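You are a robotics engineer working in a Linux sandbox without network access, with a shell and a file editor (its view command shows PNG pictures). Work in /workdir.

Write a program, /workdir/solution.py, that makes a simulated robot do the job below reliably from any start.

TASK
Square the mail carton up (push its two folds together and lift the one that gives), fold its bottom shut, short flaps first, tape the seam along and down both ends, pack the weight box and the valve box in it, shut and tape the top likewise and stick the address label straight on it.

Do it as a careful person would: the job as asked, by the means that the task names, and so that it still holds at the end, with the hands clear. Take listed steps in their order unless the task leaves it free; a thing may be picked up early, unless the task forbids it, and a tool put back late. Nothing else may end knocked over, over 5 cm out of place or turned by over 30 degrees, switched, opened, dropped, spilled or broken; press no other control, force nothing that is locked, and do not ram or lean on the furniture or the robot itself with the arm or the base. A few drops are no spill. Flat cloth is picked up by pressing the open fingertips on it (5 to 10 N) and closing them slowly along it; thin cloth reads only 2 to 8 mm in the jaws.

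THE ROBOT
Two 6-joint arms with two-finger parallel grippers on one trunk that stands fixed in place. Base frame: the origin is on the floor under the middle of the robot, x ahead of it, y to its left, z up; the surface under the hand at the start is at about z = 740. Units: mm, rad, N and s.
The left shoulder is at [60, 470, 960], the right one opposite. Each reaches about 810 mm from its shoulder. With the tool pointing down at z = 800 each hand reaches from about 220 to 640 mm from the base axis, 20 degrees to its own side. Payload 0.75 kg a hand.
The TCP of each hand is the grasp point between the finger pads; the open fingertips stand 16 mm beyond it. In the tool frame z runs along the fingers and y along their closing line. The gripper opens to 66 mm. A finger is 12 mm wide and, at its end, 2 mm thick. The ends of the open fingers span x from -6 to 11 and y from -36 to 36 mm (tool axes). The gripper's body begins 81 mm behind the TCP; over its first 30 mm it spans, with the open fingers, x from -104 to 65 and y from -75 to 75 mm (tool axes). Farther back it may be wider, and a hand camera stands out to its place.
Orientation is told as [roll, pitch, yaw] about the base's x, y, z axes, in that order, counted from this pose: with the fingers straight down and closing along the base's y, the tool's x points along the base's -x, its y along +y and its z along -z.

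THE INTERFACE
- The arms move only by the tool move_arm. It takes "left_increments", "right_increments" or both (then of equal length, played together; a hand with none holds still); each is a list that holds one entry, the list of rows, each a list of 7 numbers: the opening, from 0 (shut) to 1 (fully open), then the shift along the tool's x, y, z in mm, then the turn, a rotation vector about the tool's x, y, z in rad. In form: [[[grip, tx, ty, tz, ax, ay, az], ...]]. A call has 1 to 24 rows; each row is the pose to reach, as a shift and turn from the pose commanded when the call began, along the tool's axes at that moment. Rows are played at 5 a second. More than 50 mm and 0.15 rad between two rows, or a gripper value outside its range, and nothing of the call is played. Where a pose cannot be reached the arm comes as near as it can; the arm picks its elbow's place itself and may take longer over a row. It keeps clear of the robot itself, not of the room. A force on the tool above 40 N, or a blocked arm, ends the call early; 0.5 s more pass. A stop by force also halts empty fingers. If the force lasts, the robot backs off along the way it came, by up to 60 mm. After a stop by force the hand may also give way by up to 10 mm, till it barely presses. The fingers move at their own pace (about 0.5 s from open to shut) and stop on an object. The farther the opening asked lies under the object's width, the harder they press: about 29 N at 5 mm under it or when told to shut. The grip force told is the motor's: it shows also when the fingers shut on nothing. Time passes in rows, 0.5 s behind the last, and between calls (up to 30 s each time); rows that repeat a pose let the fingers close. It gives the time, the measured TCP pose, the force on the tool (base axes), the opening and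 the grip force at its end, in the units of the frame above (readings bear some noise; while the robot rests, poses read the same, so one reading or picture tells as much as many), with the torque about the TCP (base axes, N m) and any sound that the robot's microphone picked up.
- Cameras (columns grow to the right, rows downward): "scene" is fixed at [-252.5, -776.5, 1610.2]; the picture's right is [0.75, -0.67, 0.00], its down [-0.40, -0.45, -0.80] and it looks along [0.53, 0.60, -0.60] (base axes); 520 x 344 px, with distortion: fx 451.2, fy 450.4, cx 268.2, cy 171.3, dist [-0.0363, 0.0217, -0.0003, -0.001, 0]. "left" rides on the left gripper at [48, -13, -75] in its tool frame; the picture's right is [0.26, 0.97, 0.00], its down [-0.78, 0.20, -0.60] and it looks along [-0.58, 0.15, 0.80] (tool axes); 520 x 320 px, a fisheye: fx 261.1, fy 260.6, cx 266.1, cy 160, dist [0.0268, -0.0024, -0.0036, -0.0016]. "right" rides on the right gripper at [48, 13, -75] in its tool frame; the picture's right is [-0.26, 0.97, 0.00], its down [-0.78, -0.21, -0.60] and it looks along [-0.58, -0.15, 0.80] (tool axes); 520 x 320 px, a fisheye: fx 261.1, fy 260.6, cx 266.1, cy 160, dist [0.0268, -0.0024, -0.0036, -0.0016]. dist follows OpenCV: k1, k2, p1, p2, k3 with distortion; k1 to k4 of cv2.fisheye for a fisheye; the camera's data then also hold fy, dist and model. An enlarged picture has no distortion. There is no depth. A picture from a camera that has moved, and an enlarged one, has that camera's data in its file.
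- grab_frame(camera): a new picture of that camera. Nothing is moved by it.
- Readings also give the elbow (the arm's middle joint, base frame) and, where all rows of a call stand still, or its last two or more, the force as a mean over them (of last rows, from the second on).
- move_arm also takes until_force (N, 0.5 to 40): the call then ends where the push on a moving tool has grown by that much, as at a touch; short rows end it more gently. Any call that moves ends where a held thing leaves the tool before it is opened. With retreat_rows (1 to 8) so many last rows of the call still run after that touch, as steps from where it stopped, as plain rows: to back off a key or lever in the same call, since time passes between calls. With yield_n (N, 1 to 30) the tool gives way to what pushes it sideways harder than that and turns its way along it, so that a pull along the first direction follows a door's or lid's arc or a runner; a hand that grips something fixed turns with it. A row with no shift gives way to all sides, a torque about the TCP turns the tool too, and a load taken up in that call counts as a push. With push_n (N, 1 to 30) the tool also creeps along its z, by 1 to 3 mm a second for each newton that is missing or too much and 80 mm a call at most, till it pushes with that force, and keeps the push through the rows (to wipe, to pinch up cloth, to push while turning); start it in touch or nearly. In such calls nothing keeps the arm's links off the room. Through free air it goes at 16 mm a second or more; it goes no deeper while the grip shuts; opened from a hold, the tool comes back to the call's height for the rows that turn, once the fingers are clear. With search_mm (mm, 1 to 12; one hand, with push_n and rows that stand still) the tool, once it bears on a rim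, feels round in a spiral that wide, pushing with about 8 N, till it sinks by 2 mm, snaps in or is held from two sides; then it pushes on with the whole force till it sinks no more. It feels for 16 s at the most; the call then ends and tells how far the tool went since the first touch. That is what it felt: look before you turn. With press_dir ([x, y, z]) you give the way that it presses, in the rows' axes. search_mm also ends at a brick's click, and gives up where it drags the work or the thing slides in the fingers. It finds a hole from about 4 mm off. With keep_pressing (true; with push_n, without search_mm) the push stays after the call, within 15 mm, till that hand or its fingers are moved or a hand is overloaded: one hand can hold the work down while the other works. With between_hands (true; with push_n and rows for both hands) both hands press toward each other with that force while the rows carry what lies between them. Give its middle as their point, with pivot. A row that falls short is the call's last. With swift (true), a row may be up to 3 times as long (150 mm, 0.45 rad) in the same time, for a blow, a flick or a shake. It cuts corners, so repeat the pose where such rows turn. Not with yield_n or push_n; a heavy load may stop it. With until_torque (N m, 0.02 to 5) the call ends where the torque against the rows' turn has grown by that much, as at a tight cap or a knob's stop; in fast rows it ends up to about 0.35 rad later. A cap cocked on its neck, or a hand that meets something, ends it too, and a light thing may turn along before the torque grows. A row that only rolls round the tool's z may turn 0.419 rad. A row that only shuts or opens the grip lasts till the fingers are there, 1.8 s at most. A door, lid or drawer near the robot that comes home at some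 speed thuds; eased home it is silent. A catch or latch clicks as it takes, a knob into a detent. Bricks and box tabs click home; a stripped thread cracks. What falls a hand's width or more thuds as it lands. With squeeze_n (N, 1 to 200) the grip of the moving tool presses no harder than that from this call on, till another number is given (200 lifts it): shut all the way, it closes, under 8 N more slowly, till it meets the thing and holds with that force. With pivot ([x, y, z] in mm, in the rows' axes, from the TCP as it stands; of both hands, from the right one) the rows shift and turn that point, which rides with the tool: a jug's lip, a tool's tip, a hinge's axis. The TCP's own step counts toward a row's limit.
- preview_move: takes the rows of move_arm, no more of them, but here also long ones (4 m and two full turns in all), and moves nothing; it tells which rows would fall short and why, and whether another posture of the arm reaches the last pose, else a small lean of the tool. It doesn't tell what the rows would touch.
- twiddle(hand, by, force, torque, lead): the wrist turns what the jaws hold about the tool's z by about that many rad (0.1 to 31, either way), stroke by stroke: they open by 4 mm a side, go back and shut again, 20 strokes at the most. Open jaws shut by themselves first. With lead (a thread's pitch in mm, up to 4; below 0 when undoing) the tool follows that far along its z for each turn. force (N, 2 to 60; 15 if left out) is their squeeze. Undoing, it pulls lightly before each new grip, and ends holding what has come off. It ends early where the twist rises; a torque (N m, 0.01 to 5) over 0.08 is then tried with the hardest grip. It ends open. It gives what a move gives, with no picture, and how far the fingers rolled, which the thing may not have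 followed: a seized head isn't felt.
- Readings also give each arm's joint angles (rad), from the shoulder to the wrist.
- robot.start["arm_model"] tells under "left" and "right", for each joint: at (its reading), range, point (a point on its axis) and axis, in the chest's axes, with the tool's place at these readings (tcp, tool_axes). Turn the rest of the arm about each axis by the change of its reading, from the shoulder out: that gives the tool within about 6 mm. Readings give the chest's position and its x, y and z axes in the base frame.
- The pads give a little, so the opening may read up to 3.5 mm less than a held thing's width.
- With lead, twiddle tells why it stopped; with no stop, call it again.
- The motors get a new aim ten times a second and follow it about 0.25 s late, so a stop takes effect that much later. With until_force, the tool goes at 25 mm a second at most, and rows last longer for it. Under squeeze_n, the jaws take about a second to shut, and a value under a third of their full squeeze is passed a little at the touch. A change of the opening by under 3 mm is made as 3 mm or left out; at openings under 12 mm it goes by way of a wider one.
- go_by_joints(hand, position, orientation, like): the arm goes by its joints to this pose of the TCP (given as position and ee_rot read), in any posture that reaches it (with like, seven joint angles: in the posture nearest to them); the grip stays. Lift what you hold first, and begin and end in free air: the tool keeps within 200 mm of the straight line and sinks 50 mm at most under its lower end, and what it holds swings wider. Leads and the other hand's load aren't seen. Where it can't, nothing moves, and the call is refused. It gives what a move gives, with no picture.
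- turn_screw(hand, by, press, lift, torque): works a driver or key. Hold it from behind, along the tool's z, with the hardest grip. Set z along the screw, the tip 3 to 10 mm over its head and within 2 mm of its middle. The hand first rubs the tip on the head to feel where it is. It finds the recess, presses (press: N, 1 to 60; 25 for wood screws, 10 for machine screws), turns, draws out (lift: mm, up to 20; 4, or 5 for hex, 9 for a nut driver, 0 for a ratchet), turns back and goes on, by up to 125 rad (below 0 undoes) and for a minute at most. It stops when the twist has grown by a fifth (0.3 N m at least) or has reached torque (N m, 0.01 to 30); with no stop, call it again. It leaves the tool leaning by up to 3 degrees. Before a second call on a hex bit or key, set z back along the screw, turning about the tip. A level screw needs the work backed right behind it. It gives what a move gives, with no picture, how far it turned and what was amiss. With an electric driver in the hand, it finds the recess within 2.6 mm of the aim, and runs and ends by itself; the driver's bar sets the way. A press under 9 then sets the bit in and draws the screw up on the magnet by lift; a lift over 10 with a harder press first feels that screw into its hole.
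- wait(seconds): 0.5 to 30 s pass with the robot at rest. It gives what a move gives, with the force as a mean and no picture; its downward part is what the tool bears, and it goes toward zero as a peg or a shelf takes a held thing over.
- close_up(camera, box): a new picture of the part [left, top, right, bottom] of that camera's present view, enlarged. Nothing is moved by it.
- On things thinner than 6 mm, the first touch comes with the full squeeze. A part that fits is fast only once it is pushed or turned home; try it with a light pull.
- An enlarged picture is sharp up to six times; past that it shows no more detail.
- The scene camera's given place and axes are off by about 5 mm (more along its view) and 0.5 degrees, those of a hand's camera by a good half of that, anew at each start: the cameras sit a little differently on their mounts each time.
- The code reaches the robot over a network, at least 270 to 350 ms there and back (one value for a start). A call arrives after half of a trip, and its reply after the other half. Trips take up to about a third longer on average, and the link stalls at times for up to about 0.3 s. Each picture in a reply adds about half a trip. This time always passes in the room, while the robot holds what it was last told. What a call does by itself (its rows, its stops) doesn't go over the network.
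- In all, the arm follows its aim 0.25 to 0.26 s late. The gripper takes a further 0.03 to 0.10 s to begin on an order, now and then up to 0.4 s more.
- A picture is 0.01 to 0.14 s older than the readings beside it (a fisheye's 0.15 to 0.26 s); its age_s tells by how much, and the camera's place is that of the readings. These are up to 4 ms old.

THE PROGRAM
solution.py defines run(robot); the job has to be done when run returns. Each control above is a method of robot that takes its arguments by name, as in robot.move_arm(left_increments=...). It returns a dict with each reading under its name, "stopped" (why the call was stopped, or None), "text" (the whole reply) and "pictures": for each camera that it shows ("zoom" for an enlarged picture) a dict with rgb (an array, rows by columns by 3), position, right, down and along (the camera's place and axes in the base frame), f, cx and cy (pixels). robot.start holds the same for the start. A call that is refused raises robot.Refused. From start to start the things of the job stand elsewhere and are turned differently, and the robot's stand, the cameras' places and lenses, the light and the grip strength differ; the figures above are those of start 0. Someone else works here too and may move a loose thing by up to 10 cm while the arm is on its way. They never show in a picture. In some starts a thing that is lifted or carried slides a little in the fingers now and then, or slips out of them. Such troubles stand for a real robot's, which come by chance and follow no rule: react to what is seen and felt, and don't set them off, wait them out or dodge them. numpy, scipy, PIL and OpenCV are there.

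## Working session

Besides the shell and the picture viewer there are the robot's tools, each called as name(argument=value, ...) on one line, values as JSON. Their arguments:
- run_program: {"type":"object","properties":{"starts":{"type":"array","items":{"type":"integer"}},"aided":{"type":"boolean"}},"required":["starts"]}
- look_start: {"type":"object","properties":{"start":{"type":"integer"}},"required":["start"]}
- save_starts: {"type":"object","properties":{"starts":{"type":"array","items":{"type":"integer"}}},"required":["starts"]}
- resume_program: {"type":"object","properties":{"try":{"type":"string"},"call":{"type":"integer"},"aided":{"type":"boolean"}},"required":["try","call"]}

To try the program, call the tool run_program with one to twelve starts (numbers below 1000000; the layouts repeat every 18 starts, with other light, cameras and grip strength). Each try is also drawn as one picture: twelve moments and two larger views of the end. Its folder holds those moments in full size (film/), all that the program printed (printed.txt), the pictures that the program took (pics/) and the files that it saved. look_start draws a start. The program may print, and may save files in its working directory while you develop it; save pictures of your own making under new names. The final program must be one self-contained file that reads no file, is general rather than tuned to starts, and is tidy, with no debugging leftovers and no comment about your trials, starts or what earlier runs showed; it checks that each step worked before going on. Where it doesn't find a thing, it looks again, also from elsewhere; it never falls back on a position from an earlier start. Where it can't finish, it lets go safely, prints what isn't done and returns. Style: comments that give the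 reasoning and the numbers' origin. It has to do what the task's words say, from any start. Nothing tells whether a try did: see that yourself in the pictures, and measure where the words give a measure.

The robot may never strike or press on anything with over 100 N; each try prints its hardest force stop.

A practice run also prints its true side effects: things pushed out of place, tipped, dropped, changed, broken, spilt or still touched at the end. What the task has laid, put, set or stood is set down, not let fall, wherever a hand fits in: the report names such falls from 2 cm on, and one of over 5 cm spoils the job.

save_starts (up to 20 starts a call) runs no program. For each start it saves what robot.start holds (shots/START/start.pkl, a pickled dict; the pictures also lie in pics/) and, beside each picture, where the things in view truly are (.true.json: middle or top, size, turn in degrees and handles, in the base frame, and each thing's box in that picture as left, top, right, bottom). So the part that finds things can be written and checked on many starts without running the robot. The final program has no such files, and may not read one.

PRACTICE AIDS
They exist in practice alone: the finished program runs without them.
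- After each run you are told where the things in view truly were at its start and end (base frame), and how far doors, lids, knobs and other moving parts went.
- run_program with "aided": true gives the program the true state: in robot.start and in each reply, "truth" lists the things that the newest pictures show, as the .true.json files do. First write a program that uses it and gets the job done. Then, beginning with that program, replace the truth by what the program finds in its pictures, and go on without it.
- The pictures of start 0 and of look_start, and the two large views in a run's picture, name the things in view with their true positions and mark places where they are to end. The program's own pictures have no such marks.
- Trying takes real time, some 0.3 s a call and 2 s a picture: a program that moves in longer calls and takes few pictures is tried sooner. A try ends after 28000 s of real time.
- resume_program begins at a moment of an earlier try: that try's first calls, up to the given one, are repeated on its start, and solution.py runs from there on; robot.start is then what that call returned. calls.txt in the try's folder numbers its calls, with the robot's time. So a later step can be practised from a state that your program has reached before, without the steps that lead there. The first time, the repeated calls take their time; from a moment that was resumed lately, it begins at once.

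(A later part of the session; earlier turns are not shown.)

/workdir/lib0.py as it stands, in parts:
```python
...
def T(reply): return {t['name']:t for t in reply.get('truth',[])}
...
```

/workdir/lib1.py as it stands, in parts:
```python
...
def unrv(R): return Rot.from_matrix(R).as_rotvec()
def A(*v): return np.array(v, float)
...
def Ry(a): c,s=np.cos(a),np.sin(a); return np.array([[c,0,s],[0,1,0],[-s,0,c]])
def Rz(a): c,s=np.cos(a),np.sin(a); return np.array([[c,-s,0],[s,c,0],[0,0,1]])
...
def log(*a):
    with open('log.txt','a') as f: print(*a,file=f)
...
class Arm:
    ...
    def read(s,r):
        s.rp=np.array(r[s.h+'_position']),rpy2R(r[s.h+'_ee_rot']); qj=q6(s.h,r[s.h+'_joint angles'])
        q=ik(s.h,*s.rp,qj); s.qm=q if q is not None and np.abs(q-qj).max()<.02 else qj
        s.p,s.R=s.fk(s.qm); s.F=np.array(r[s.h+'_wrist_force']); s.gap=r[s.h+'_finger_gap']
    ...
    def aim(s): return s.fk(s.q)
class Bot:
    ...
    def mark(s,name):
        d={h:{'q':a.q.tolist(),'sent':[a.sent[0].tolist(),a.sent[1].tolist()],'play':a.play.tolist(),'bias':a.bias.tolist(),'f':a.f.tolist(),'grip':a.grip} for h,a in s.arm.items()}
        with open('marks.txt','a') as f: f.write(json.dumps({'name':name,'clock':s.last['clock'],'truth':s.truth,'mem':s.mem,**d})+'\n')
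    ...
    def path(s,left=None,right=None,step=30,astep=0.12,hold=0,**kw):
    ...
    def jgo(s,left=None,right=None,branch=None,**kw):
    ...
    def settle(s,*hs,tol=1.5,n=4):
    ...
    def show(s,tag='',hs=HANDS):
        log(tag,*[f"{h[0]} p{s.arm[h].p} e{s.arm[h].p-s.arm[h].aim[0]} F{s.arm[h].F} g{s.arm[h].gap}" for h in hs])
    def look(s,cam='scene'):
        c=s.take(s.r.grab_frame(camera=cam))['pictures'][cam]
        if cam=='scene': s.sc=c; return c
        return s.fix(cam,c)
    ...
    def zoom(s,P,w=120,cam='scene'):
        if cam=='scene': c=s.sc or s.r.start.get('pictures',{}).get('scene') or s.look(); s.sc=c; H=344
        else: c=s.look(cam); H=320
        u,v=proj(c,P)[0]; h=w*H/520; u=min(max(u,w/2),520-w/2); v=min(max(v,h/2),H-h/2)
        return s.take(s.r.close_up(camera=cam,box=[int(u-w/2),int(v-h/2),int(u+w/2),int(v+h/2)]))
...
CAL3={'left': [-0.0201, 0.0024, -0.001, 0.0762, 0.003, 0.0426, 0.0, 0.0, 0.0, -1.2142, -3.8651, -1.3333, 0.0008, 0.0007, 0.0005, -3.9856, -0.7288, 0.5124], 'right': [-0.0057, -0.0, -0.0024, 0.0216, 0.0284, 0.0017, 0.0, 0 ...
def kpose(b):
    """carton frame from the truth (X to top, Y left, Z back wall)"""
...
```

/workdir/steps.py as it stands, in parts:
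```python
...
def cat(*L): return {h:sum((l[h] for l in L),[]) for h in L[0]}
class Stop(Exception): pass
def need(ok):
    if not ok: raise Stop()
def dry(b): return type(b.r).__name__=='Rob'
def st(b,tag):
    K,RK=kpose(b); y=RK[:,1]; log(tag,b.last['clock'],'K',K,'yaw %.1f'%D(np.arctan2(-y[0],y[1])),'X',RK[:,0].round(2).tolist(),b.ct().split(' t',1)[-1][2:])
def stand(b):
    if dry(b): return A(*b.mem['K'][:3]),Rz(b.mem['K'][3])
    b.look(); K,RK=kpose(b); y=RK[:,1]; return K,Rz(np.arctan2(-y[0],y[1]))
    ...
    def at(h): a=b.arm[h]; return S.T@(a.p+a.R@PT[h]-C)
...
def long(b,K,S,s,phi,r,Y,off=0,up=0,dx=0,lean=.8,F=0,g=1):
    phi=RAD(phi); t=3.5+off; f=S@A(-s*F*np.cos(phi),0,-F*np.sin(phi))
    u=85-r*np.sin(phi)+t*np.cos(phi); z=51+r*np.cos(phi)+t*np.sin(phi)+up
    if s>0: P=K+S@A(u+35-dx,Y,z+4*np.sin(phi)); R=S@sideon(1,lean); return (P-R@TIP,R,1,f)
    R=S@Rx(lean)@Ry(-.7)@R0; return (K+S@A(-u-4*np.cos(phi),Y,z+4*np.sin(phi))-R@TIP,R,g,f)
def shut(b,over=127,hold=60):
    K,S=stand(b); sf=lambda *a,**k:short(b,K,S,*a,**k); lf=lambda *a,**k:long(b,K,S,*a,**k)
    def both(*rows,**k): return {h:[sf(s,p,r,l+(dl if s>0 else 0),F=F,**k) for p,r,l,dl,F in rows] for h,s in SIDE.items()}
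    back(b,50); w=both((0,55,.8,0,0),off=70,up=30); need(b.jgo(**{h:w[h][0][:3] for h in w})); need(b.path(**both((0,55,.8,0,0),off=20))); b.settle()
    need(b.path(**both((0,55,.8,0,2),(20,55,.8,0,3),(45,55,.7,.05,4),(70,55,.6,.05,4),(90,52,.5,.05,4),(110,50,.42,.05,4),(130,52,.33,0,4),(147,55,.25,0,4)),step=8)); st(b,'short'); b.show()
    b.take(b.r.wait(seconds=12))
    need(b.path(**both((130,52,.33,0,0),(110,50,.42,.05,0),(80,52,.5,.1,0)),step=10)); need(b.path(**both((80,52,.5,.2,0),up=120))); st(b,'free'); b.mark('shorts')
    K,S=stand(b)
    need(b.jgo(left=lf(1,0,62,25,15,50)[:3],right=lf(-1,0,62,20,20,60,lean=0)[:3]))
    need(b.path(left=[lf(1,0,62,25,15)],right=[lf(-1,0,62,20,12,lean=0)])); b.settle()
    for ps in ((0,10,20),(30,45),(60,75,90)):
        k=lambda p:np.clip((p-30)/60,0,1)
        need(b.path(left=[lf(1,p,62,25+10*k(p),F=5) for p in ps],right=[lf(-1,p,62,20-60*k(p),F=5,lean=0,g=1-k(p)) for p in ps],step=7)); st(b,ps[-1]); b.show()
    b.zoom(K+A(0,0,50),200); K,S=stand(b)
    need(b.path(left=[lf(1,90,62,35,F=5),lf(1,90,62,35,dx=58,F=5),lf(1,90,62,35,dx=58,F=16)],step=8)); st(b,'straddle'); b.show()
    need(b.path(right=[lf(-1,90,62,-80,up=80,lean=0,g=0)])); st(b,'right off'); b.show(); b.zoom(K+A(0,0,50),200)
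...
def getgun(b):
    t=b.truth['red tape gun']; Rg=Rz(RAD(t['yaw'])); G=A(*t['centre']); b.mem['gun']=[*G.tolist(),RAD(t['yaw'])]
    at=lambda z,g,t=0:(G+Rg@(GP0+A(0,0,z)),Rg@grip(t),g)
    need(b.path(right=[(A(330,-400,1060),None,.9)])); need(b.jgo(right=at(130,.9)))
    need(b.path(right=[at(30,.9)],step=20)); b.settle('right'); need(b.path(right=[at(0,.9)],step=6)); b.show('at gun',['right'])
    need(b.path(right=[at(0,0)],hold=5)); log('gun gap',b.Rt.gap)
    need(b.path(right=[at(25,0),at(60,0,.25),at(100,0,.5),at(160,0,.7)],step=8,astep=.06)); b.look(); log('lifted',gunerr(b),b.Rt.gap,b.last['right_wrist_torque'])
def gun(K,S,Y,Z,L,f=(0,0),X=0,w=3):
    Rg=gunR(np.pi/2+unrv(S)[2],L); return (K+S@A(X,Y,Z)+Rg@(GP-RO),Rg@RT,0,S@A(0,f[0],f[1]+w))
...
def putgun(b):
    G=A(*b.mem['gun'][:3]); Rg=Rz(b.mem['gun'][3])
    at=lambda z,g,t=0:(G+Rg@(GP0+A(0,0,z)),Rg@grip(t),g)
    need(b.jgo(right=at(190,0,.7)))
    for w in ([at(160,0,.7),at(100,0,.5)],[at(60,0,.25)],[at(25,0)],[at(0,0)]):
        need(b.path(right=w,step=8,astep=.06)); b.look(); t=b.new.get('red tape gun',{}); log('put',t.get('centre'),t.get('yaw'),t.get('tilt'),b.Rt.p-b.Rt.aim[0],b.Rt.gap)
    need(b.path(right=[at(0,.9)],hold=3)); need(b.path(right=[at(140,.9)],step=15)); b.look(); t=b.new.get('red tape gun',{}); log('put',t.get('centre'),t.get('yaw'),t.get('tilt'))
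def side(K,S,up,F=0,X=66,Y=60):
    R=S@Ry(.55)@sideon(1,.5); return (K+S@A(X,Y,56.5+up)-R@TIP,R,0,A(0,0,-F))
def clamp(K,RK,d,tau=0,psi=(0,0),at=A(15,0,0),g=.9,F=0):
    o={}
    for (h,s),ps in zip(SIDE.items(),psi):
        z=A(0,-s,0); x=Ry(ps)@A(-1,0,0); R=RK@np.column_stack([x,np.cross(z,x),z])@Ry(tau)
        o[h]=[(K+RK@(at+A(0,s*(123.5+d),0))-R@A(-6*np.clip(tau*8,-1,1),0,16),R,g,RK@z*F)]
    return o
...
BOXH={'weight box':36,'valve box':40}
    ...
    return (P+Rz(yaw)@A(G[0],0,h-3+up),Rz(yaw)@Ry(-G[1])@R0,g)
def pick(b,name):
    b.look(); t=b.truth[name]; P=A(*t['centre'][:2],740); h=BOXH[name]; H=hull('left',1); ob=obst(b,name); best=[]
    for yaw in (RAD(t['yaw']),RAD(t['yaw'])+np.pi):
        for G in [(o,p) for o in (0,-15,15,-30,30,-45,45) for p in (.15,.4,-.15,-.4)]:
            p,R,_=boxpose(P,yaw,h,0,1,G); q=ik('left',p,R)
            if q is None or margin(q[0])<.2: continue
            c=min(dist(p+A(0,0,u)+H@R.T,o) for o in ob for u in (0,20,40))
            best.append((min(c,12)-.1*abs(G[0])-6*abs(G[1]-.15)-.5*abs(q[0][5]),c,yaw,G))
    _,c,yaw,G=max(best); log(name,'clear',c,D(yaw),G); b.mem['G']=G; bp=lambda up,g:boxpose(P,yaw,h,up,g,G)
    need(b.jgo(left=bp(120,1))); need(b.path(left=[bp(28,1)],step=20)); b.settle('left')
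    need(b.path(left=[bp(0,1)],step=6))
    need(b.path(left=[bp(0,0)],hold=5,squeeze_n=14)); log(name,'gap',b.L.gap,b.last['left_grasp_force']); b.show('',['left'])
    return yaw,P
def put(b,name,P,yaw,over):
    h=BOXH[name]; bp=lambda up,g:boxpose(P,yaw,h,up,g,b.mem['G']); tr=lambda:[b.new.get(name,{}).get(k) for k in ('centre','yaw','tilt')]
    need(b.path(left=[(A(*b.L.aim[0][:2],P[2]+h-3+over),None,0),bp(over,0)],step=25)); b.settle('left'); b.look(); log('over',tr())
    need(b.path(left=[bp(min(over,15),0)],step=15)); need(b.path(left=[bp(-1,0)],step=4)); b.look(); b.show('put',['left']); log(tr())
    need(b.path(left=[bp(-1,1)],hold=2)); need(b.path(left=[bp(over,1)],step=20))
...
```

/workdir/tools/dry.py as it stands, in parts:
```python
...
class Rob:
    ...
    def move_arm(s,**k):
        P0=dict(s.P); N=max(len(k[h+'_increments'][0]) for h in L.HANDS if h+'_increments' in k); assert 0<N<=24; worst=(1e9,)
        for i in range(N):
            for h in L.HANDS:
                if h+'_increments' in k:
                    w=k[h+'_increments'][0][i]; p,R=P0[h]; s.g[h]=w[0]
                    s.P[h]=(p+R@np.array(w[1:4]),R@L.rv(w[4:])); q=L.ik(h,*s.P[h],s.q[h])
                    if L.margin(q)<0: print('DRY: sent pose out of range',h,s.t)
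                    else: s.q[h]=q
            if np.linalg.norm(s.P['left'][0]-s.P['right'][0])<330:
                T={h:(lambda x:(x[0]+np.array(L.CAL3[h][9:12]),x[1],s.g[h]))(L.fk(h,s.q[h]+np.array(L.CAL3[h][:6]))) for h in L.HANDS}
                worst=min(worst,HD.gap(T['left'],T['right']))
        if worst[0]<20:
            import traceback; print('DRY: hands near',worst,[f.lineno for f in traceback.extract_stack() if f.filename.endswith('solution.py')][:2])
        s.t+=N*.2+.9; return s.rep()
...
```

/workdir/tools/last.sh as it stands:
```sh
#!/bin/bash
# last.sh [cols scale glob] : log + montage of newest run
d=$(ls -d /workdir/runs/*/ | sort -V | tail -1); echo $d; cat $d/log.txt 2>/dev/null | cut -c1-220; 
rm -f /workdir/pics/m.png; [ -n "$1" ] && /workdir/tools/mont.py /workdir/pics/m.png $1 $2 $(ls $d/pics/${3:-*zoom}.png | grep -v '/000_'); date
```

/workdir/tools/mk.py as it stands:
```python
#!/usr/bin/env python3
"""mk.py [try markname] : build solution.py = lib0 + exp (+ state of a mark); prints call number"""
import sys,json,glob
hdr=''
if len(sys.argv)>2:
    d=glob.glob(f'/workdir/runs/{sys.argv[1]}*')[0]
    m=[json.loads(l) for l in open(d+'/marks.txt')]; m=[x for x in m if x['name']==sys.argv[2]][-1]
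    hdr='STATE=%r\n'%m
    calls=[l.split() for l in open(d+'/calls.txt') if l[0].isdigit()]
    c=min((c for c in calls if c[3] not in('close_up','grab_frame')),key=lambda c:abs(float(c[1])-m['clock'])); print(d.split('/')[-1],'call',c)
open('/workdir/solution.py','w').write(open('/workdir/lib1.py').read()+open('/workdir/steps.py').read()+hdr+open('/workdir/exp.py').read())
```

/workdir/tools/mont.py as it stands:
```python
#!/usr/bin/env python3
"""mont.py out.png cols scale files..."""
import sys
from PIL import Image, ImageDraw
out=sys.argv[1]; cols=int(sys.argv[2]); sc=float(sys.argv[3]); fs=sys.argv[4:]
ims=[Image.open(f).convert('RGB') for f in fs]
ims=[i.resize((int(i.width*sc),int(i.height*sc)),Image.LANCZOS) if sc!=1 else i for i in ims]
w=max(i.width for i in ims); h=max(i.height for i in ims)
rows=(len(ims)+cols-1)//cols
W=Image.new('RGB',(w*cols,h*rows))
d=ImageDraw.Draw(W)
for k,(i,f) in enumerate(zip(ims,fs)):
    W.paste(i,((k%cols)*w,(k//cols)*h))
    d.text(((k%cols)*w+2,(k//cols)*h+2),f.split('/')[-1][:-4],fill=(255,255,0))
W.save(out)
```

resume_program(try="058_start3", call=106, aided=true)

```text
start 3: the program ran to its end; ended at 414 s after 67 calls; force stops 0; side effects: none; picture: runs/062_start3/film.png
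truly, at the start (base frame, mm): mail carton middle [390.0, -115.0, 742.0], turned -90.0 degrees; weight box middle [420.0, 183.0, 758.0], turned -107.0 degrees; mail carton inside top [345.0, -115.0, 828.0], turned -90.0 degrees; valve box middle [277.0, 147.0, 760.0], turned 64.0 degrees; address label middle [515.0, 130.0, 815.0], turned -90.0 degrees; mail carton left bottom flap middle [300.0, -80.0, 749.0], turned to 0.0 degrees (shut 90.0, open 0.0); label feeder middle [541.0, 130.0, 777.0], turned -90.0 degrees; mail carton front bottom flap middle [296.0, -115.0, 742.0], turned to 0.0 degrees (shut 90.0, open 0.0); mail carton left wall middle [390.0, -80.0, 749.0], turned to 2.0 degrees (shut 90.0, open 0.0); mail carton back bottom flap middle [296.0, -285.0, 752.0], turned to 0.0 degrees (shut 90.0, open 0.0); mail carton left top flap middle [480.0, -80.0, 749.0], turned to 0.0 degrees (shut 90.0, open 0.0); mail carton back wall middle [390.0, -285.0, 752.0], turned to 178.0 degrees (shut 90.0, open 0.0); mail carton front top flap middle [484.0, -115.0, 742.0], turned to 0.0 degrees (shut 90.0, open 0.0); mail carton back top flap middle [484.0, -285.0, 752.0], turned to 0.0 degrees (shut 90.0, open 0.0)
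truly, at the end (base frame, mm): mail carton middle [436.0, 7.0, 792.0], turned -78.0 degrees; weight box middle [504.0, 327.0, 758.0], turned -3.0 degrees; mail carton inside top [351.0, -11.0, 748.0], turned -78.0 degrees; valve box middle [376.0, 400.0, 760.0], turned 180.0 degrees; address label middle [515.0, 130.0, 815.0], turned -90.0 degrees; mail carton back top flap middle [251.0, -26.0, 884.0], turned to -20.2 degrees (shut 90.0, open 0.0); mail carton front top flap middle [454.0, 11.0, 882.0], turned to -24.3 degrees (shut 90.0, open 0.0); mail carton left top flap middle [325.0, 111.0, 882.0], turned to -0.0 degrees (shut 90.0, open 0.0); mail carton right top flap middle [376.0, -127.0, 882.0], turned to 0.0 degrees (shut 90.0, open 0.0); mail carton back wall middle [265.0, -23.0, 792.0], turned to 87.9 degrees (shut 90.0, open 0.0); mail carton left wall middle [325.0, 111.0, 792.0], turned to 92.1 degrees (shut 90.0, open 0.0); mail carton right wall middle [376.0, -127.0, 792.0], turned to 92.1 degrees (shut 90.0, open 0.0); label feeder middle [541.0, 130.0, 777.0], turned -90.0 degrees; mail carton back bottom flap middle [307.0, -14.0, 742.0], turned to 90.3 degrees (shut 90.0, open 0.0); mail carton front bottom flap middle [394.0, -2.0, 742.0], turned to 90.3 degrees (shut 90.0, open 0.0); mail carton left bottom flap middle [333.0, 69.0, 746.0], turned to 91.1 degrees (shut 90.0, open 0.0)
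truly, parts that move: mail carton left bottom flap turns from 90 (shut) to 0 (open) degrees: 0 at the start, 0 to 94.3 on the way, 91.1 at the end; mail carton front bottom flap turns from 90 (shut) to 0 (open) degrees: 0 at the start, 0 to 90.3 on the way, 90.3 at the end; mail carton left wall turns from 90 (shut) to 0 (open) degrees: 2 at the start, 2 to 92.1 on the way, 92.1 at the end; mail carton back bottom flap turns from 90 (shut) to 0 (open) degrees: 0 at the start, 0 to 90.4 on the way, 90.3 at the end; mail carton left top flap turns from 90 (shut) to 0 (open) degrees: 0 at the start, 0 to 0 on the way, -0 at the end; mail carton back wall turns from 90 (shut) to 0 (open) degrees: 178 at the start, 87.9 to 178 on the way, 87.9 at the end; mail carton front top flap turns from 90 (shut) to 0 (open) degrees: 0 at the start, -51 to 1.6 on the way, -24.3 at the end; mail carton back top flap turns from 90 (shut) to 0 (open) degrees: 0 at the start, -44.1 to 0.8 on the way, -20.2 at the end
```

```bash
cd /workdir && tools/last.sh 2 .9
```

```text
/workdir/runs/062_start3/
valve box clear 50.06706089668117 244.0 (0, 0.15)
valve box gap 51.1 11.6
 l p[278.  148.2 776.2] e[ 1.   1.2 -0.8] F[ 1.8 -2.   6. ] g51.1
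over [[374.0, 402.0, 765.0], -180.0, 0]
put l p[372.8 400.6 777.2] e[2.8 0.6 1.2] F[ 0.3 -1.1  2.8] g51.1
[[376.0, 400.0, 762.0], 180.0, 0]
weight box clear 16.6283424281349 -107.0 (-45, 0.4)
weight box gap 54.2 11.7
 l p[431.  226.  771.3] e[-2.2 -0.  -1.7] F[0.7 0.9 3.2] g54.2
over [[502.0, 326.0, 760.0], -3.0, 1]
put l p[456.4 329.6 773.9] e[ 1.4 -0.4  1.9] F[-7.2  2.1  4.8] g54.9
[[504.0, 327.0, 758.0], -3.0, 0]
[-69.7  27.1 121.  -21.7 -59.6  35.2] [  -1.1   51.4   70.6   68.2  117.9 -127.4]
lifted 364.8 K [ 384.5 -173.9  899.6] yaw 32.7 X [0.01, -0.01, -1.0]  bb:90 bt:1 bw:88 Fb:90 Ft:1 lb:94 lt:-0 lw:92 rb:94 rt:0 rw:92
 l p[309.5 -56.6 874.5] e[ 4.7  1.3 -3.5] F[-2.3  4.6 -9. ] g59.1 r p[ 461.7 -290.6  877.3] e[ 0.9 -1.4 -0.7] F[ 17.7 -10.3  -6.6] g60.2
0.5 371.1 K [423.8 -79.3 881.6] yaw 23.6 X [-0.92, -0.4, 0.02] 9 bb:90 bt:1 bw:88 Fb:90 Ft:1 lb:93 lt:-0 lw:92 rt:0 rw:92
 l p[347.2  39.9 878.8] e[ 0.3  0.8 -4.2] F[-1.8  5.8  1.5] g59.5 r p[ 457.1 -217.   884.3] e[1.2 0.7 1.3] F[ 6.3 -9.6  3. ] g60.2
[-48.   35.7 125.4  14.4 -72.3 -69.8] [  8.7  50.9  86.7  77.9  98.2 -48.5]
1.0 377.3 K [352.1  -6.8 810.5] yaw 12.5 X [0.02, -0.01, 1.0]  bb:90 bt:1 bw:88 Fb:90 Ft:1 lb:92 lt:-0 lw:92 rt:0 rw:92
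 l p[318.4 129.7 838.9] e[-3.1 -2.9 -1.2] F[-2.6  7.9  1.7] g59.1 r p[ 383.8 -145.1  840.3] e[ 4.5 -2.7  0.3] F[  6.1 -10.4   2.4] g60.2
[ -36.1   31.1  140.9   30.2  -70.  -157.5] [ 21.9  39.1 112.2  89.5  70.2  29.9]
down 379.8 K [354.3  -5.5 792.3] yaw 12.2 X [0.0, -0.0, 1.0]  bb:90 bt:1 bw:88 Fb:90 Ft:1 lb:92 lt:-0 lw:92 rt:0 rw:92
 l p[320.4 131.5 817.7] e[-1.1 -1.1  2.6] F[-11.7  20.9  12.4] g58.8 r p[ 385.3 -143.5  823.2] e[ 6.1 -1.   8.2] F[ -4.6 -19.3  13.9] g60.2
released 388.4 K [354.4  -5.3 792.3] yaw 12.4 X [0.0, -0.0, 1.0]  bb:90 bt:1 bw:88 Ft:1 lb:92 lt:-0 lw:92 rb:91 rt:0 rw:92
spread 409.6 K [350.3  -8.  792.3] yaw 11.3 X [0.0, -0.0, 1.0]  bb:90 bt:-44 bw:88 Fb:90 Ft:-51 lb:91 lt:-0 lw:92 rt:0 rw:92
 l p[476.   24.8 896.5] e[-2.8 -4.5  3. ] F[-11.7   5.4   4. ] g0.0 r p[233.5 -33.5 900.5] e[ 4.9 -0.4  5.4] F[ 8.7 10.7  4.9] g65.8
free 413.4 K [350.3  -8.  792.3] yaw 11.3 X [0.0, -0.0, 1.0]  bb:90 bt:-20 bw:88 Fb:90 Ft:-24 lb:91 lt:-0 lw:92 rt:0 rw:92
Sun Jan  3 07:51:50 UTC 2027
```

View /workdir/pics/m.png

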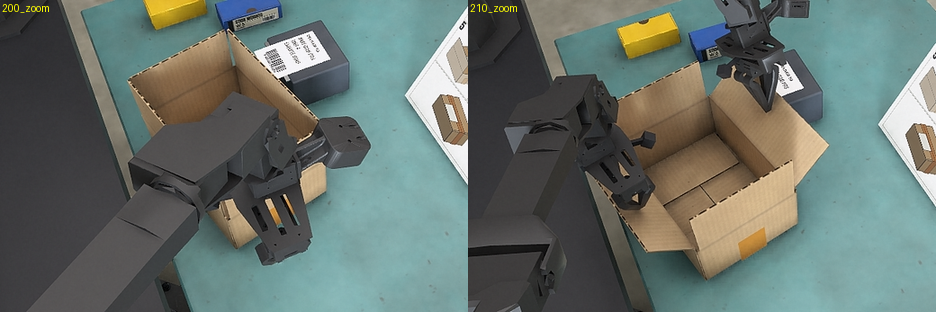

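```bash
cd /workdir
python3 - <<'E'
s=open('/workdir/steps.py').read()
s=s.replace("def pick(b,name):","def pick(b,name,fix=None):").replace("        for G in [(o,p) for o in (0,-15,15,-30,30,-45,45) for p in (.15,.4,-.15,-.4)]:","        if fix and np.cos(yaw)<0: continue\n        for G in fix or [(o,p) for o in (0,-15,15,-30,30,-45,45) for p in (.15,.4,-.15,-.4)]:")
s=s.replace("need(b.path(right=[at(0,0)],hold=5))","need(b.path(right=[at(0,0)],hold=5,squeeze_n=200))")
s=s.replace("""    need(b.jgo(left=lf(1,0,62,25,15,50)[:3],right=lf(-1,0,62,20,20,60,lean=0)[:3]))
    need(b.path(left=[lf(1,0,62,25,15)],right=[lf(-1,0,62,20,12,lean=0)])); b.settle()
    for ps in ((0,10,20),(30,45),(60,75,90)):""","""    need(b.jgo(left=lf(1,p0,62,25,15,60)[:3],right=lf(-1,p0,62,20,20,70,lean=0)[:3]))
    need(b.path(left=[lf(1,p0,62,25,15)],right=[lf(-1,p0,62,20,12,lean=0)])); b.settle()
    for ps in (range(p0,21,10),(30,45),(60,75,90)):""").replace("def shut(b,over=127,hold=60):","def shut(b,p0=0):")
s+='''def pack(b):
    z=743.5
    for n in ('weight box','valve box'):
        K,S=stand(b); pick(b,n,[(0,.15)]); p=b.L.aim[0]; need(b.path(left=[(p+A(0,0,40),None,0),(A(K[0],K[1]+230,975),None,0)],step=20))
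        put(b,n,A(*(K+S@A(-7,0,0))[:2],z),unrv(S)[2],938-z); z+=BOXH[n]; b.zoom(K+A(0,0,60),240); st(b,n); need(b.path(left=[(A(K[0],K[1]+250,1000),None,1)]))
def slide(b,P,yaw):
    K,S=stand(b); y0=unrv(S)[2]; d=A(*P)-K[:2]; head=np.arctan2(d[0],-d[1]); K2=A(*P,K[2])
    pose=lambda K,y,d=0,F=8,up=0:clamp(K+A(0,0,up),Rz(y)@Ry(-np.pi/2),d,.6,(0,0),A(5,0,0),F=F)
    w=pose(K,y0,45,0,90); need(b.jgo(**{h:w[h][0][:3] for h in w})); need(b.path(**pose(K,y0,14,0),step=20)); b.settle()
    need(b.path(**cat(pose(K,y0,0,0),pose(K,y0)),step=5))
    need(b.path(**cat(pose(K,head),pose(K2,head)),step=12,astep=.05)); b.look(); st(b,'slid'); b.show()
    need(b.path(**cat(*[pose(K2,y) for y in np.linspace(head,yaw,8)[1:]]),step=12,astep=.05)); b.look(); st(b,'turned'); b.show()
    need(b.path(**cat(pose(K2,yaw,0,0),pose(K2,yaw,20,0),pose(K2,yaw,50,0,110)),step=15)); b.mem['K']=[*K2.tolist(),yaw]
def tape(b):
    K,S=stand(b); g=lambda *a,**k:gun(K,S,*a,**k); L=-.6
    def go(tag,*w,**k):
        need(b.path(right=list(w),**k)); log(tag,b.last['text'].count('rip,')+b.last['text'].count('rip\\n'),'K',S.T@(kpose(b)[0]-K),'ro',S.T@(b.Rt.p-b.Rt.R@RT.T@(GP-RO)-K),b.Rt.gap)
    need(b.jgo(right=g(-200,70,-.2)[:3])); need(b.path(right=[g(-155,5,L)])); b.settle('right')
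    go('touch',g(-135.5,5,L),g(-135.5,5,L,(10,0)),step=5)
    go('up',g(-135.5,52,L,(10,0)),step=4)
    go('corner',g(-135.5,63,L,(6,0)),g(-133,74,L,(2,0)),g(-118,72,L),g(-116,65,-.5,(0,-9)),step=5)
    go('top',g(-40,65,0,(0,-9)),step=8)
    need(b.path(left=[(b.L.aim[0]+A(0,0,25),None,None),side(K,S,25),side(K,S,0),side(K,S,0,14)],step=12))
    go('top',g(112,65,.75,(0,-9)),step=10)
    go('over',g(123,65,.85,(0,-6)),g(134,61,.92,(0,-2)),g(138,48,.95,(0,0)),step=4)
    go('press',g(135.5,48,.95,(-10,0)),step=5)
    go('down',g(135.5,-5,.95,(-10,0)),step=4)
    go('cut',g(135.5,-5,.75,(-7,0)),g(138.5,-5,.62,(-7,0)),g(155,0,.6),g(155,40,.4),g(150,110,.2),step=8)
    need(b.path(left=[side(K,S,0),side(K,S,60)],right=[g(100,130,0),g(-150,130,0)])); b.zoom(K+A(0,0,50),200)
'''
s=s.replace("A(X,Y,56.5+up)","A(X,Y,55+up)")
open('/workdir/steps.py','w').write(s)
E
cat > exp.py <<'E'
def run(robot):
    b=Bot(robot,CAL3); b.truth.setdefault('red tape gun',{'centre':[364,-556,769],'yaw':10})
    try:
        need(b.path(left=[(A(350,250,1000),None,1)],right=[(A(330,-300,1020),None,1)]))
        pack(b); b.mark('packed')
        slide(b,(385,-180),RAD(34)); b.mark('slid')
        shut(b,-30); b.mark('shut')
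        getgun(b); tape(b); b.mark('taped'); putgun(b); b.mark('gunback')
    except Stop: log('stop')
E
tools/mk.py 062 spread && tools/dry.py
```

```text
062_start3 call ['172', '413.4', 's', 'move_arm']
straddle 142.7 K [351.   -7.8 792.3] yaw 11.7 X [-0.0, -0.0, 1.0]  bb:90 bt:-20 bw:88 Fb:90 Ft:-24 lb:91 lt:-0 lw:92 rb:91 rt:0 rw:92
 l p[ 348.6 -120.3  795.6] e[-10.4  21.2 -66.1] F[0 0 0] g20 r p[ 365.8 -244.2  842.1] e[-13.9 -12.4 -20.6] F[0 0 0] g20
UNREACHABLE right [ 394.7 -253.9  916.1] [  0.  -40.1  34. ] [  33.5   -4.2  135.  -177.8  -10.8  175.9] [  36.4    0.   136.9 -133.6   -2.8  133.8]
UNREACHABLE right [ 394.7 -253.9  916.1] [  0.  -40.1  34. ] [  33.5   -4.2  135.  -177.8  -10.8  175.9] [  36.4    0.   136.9 -133.6   -2.8  133.8]
  File "/workdir/solution.py", line 306, in shut
    need(b.path(right=[lf(-1,90,62,-80,up=80,lean=0,g=0)])); st(b,'right off'); b.show(); b.zoom(K+A(0,0,50),200)
         ~~~~~~^^^^^^^^^^^^^^^^^^^^^^^^^^^^^^^^^^^^^^^^^^^
  File "/workdir/solution.py", line 165, in path
    log('UNREACHABLE',h,pp,D(R2rpy(RR)),None if q2 is None else D(q2),D(q[h])); raise RuntimeError('unreachable')
                                                                                ^^^^^^^^^^^^^^^^^^^^^^^^^^^^^^^^^
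RuntimeError: unreachable
```

```bash
cd /workdir && sed -i 's/R=S@Rx(lean)@Ry(-.7)@R0/R=S@Rx(lean)@Ry(-.35)@R0/' steps.py && python3 - <<'E'
s=open('/workdir/tools/dry.py').read()
s=s.replace("worst=(1e9,)\n","worst=(1e9,); sing=(9,)\n",1).replace("                    else: s.q[h]=q\n","                    else: s.q[h]=q; sing=min(sing,(round(abs(q[4]),2),h))\n").replace("        if worst[0]<20:","        import traceback; ln=[f.lineno for f in traceback.extract_stack() if f.filename.endswith('solution.py')]\n        if sing[0]<.2: print('DRY: wrist straight',sing,ln[:3])\n        if worst[0]<20:")
open('/workdir/tools/dry.py','w').write(s)
E
tools/mk.py 062 spread && tools/dry.py
```

```text
062_start3 call ['172', '413.4', 's', 'move_arm']
DRY: wrist straight (np.float64(0.01), 'left') [429, 402, 179]
DRY: wrist straight (np.float64(0.01), 'left') [430, 294, 179]
DRY: hands near (16, 'housing', 'housing') [430, 299]
DRY: hands near (17, 'housing', 'rail') [430, 305]
dry ok: 130 calls 257 s
```

```bash
cd /workdir && ls
```

```text
cal
cal.pkl
exp.py
lib0.py
lib1.py
pics
runs
shots
solution.py
start0
steps.py
t.py
tools
```

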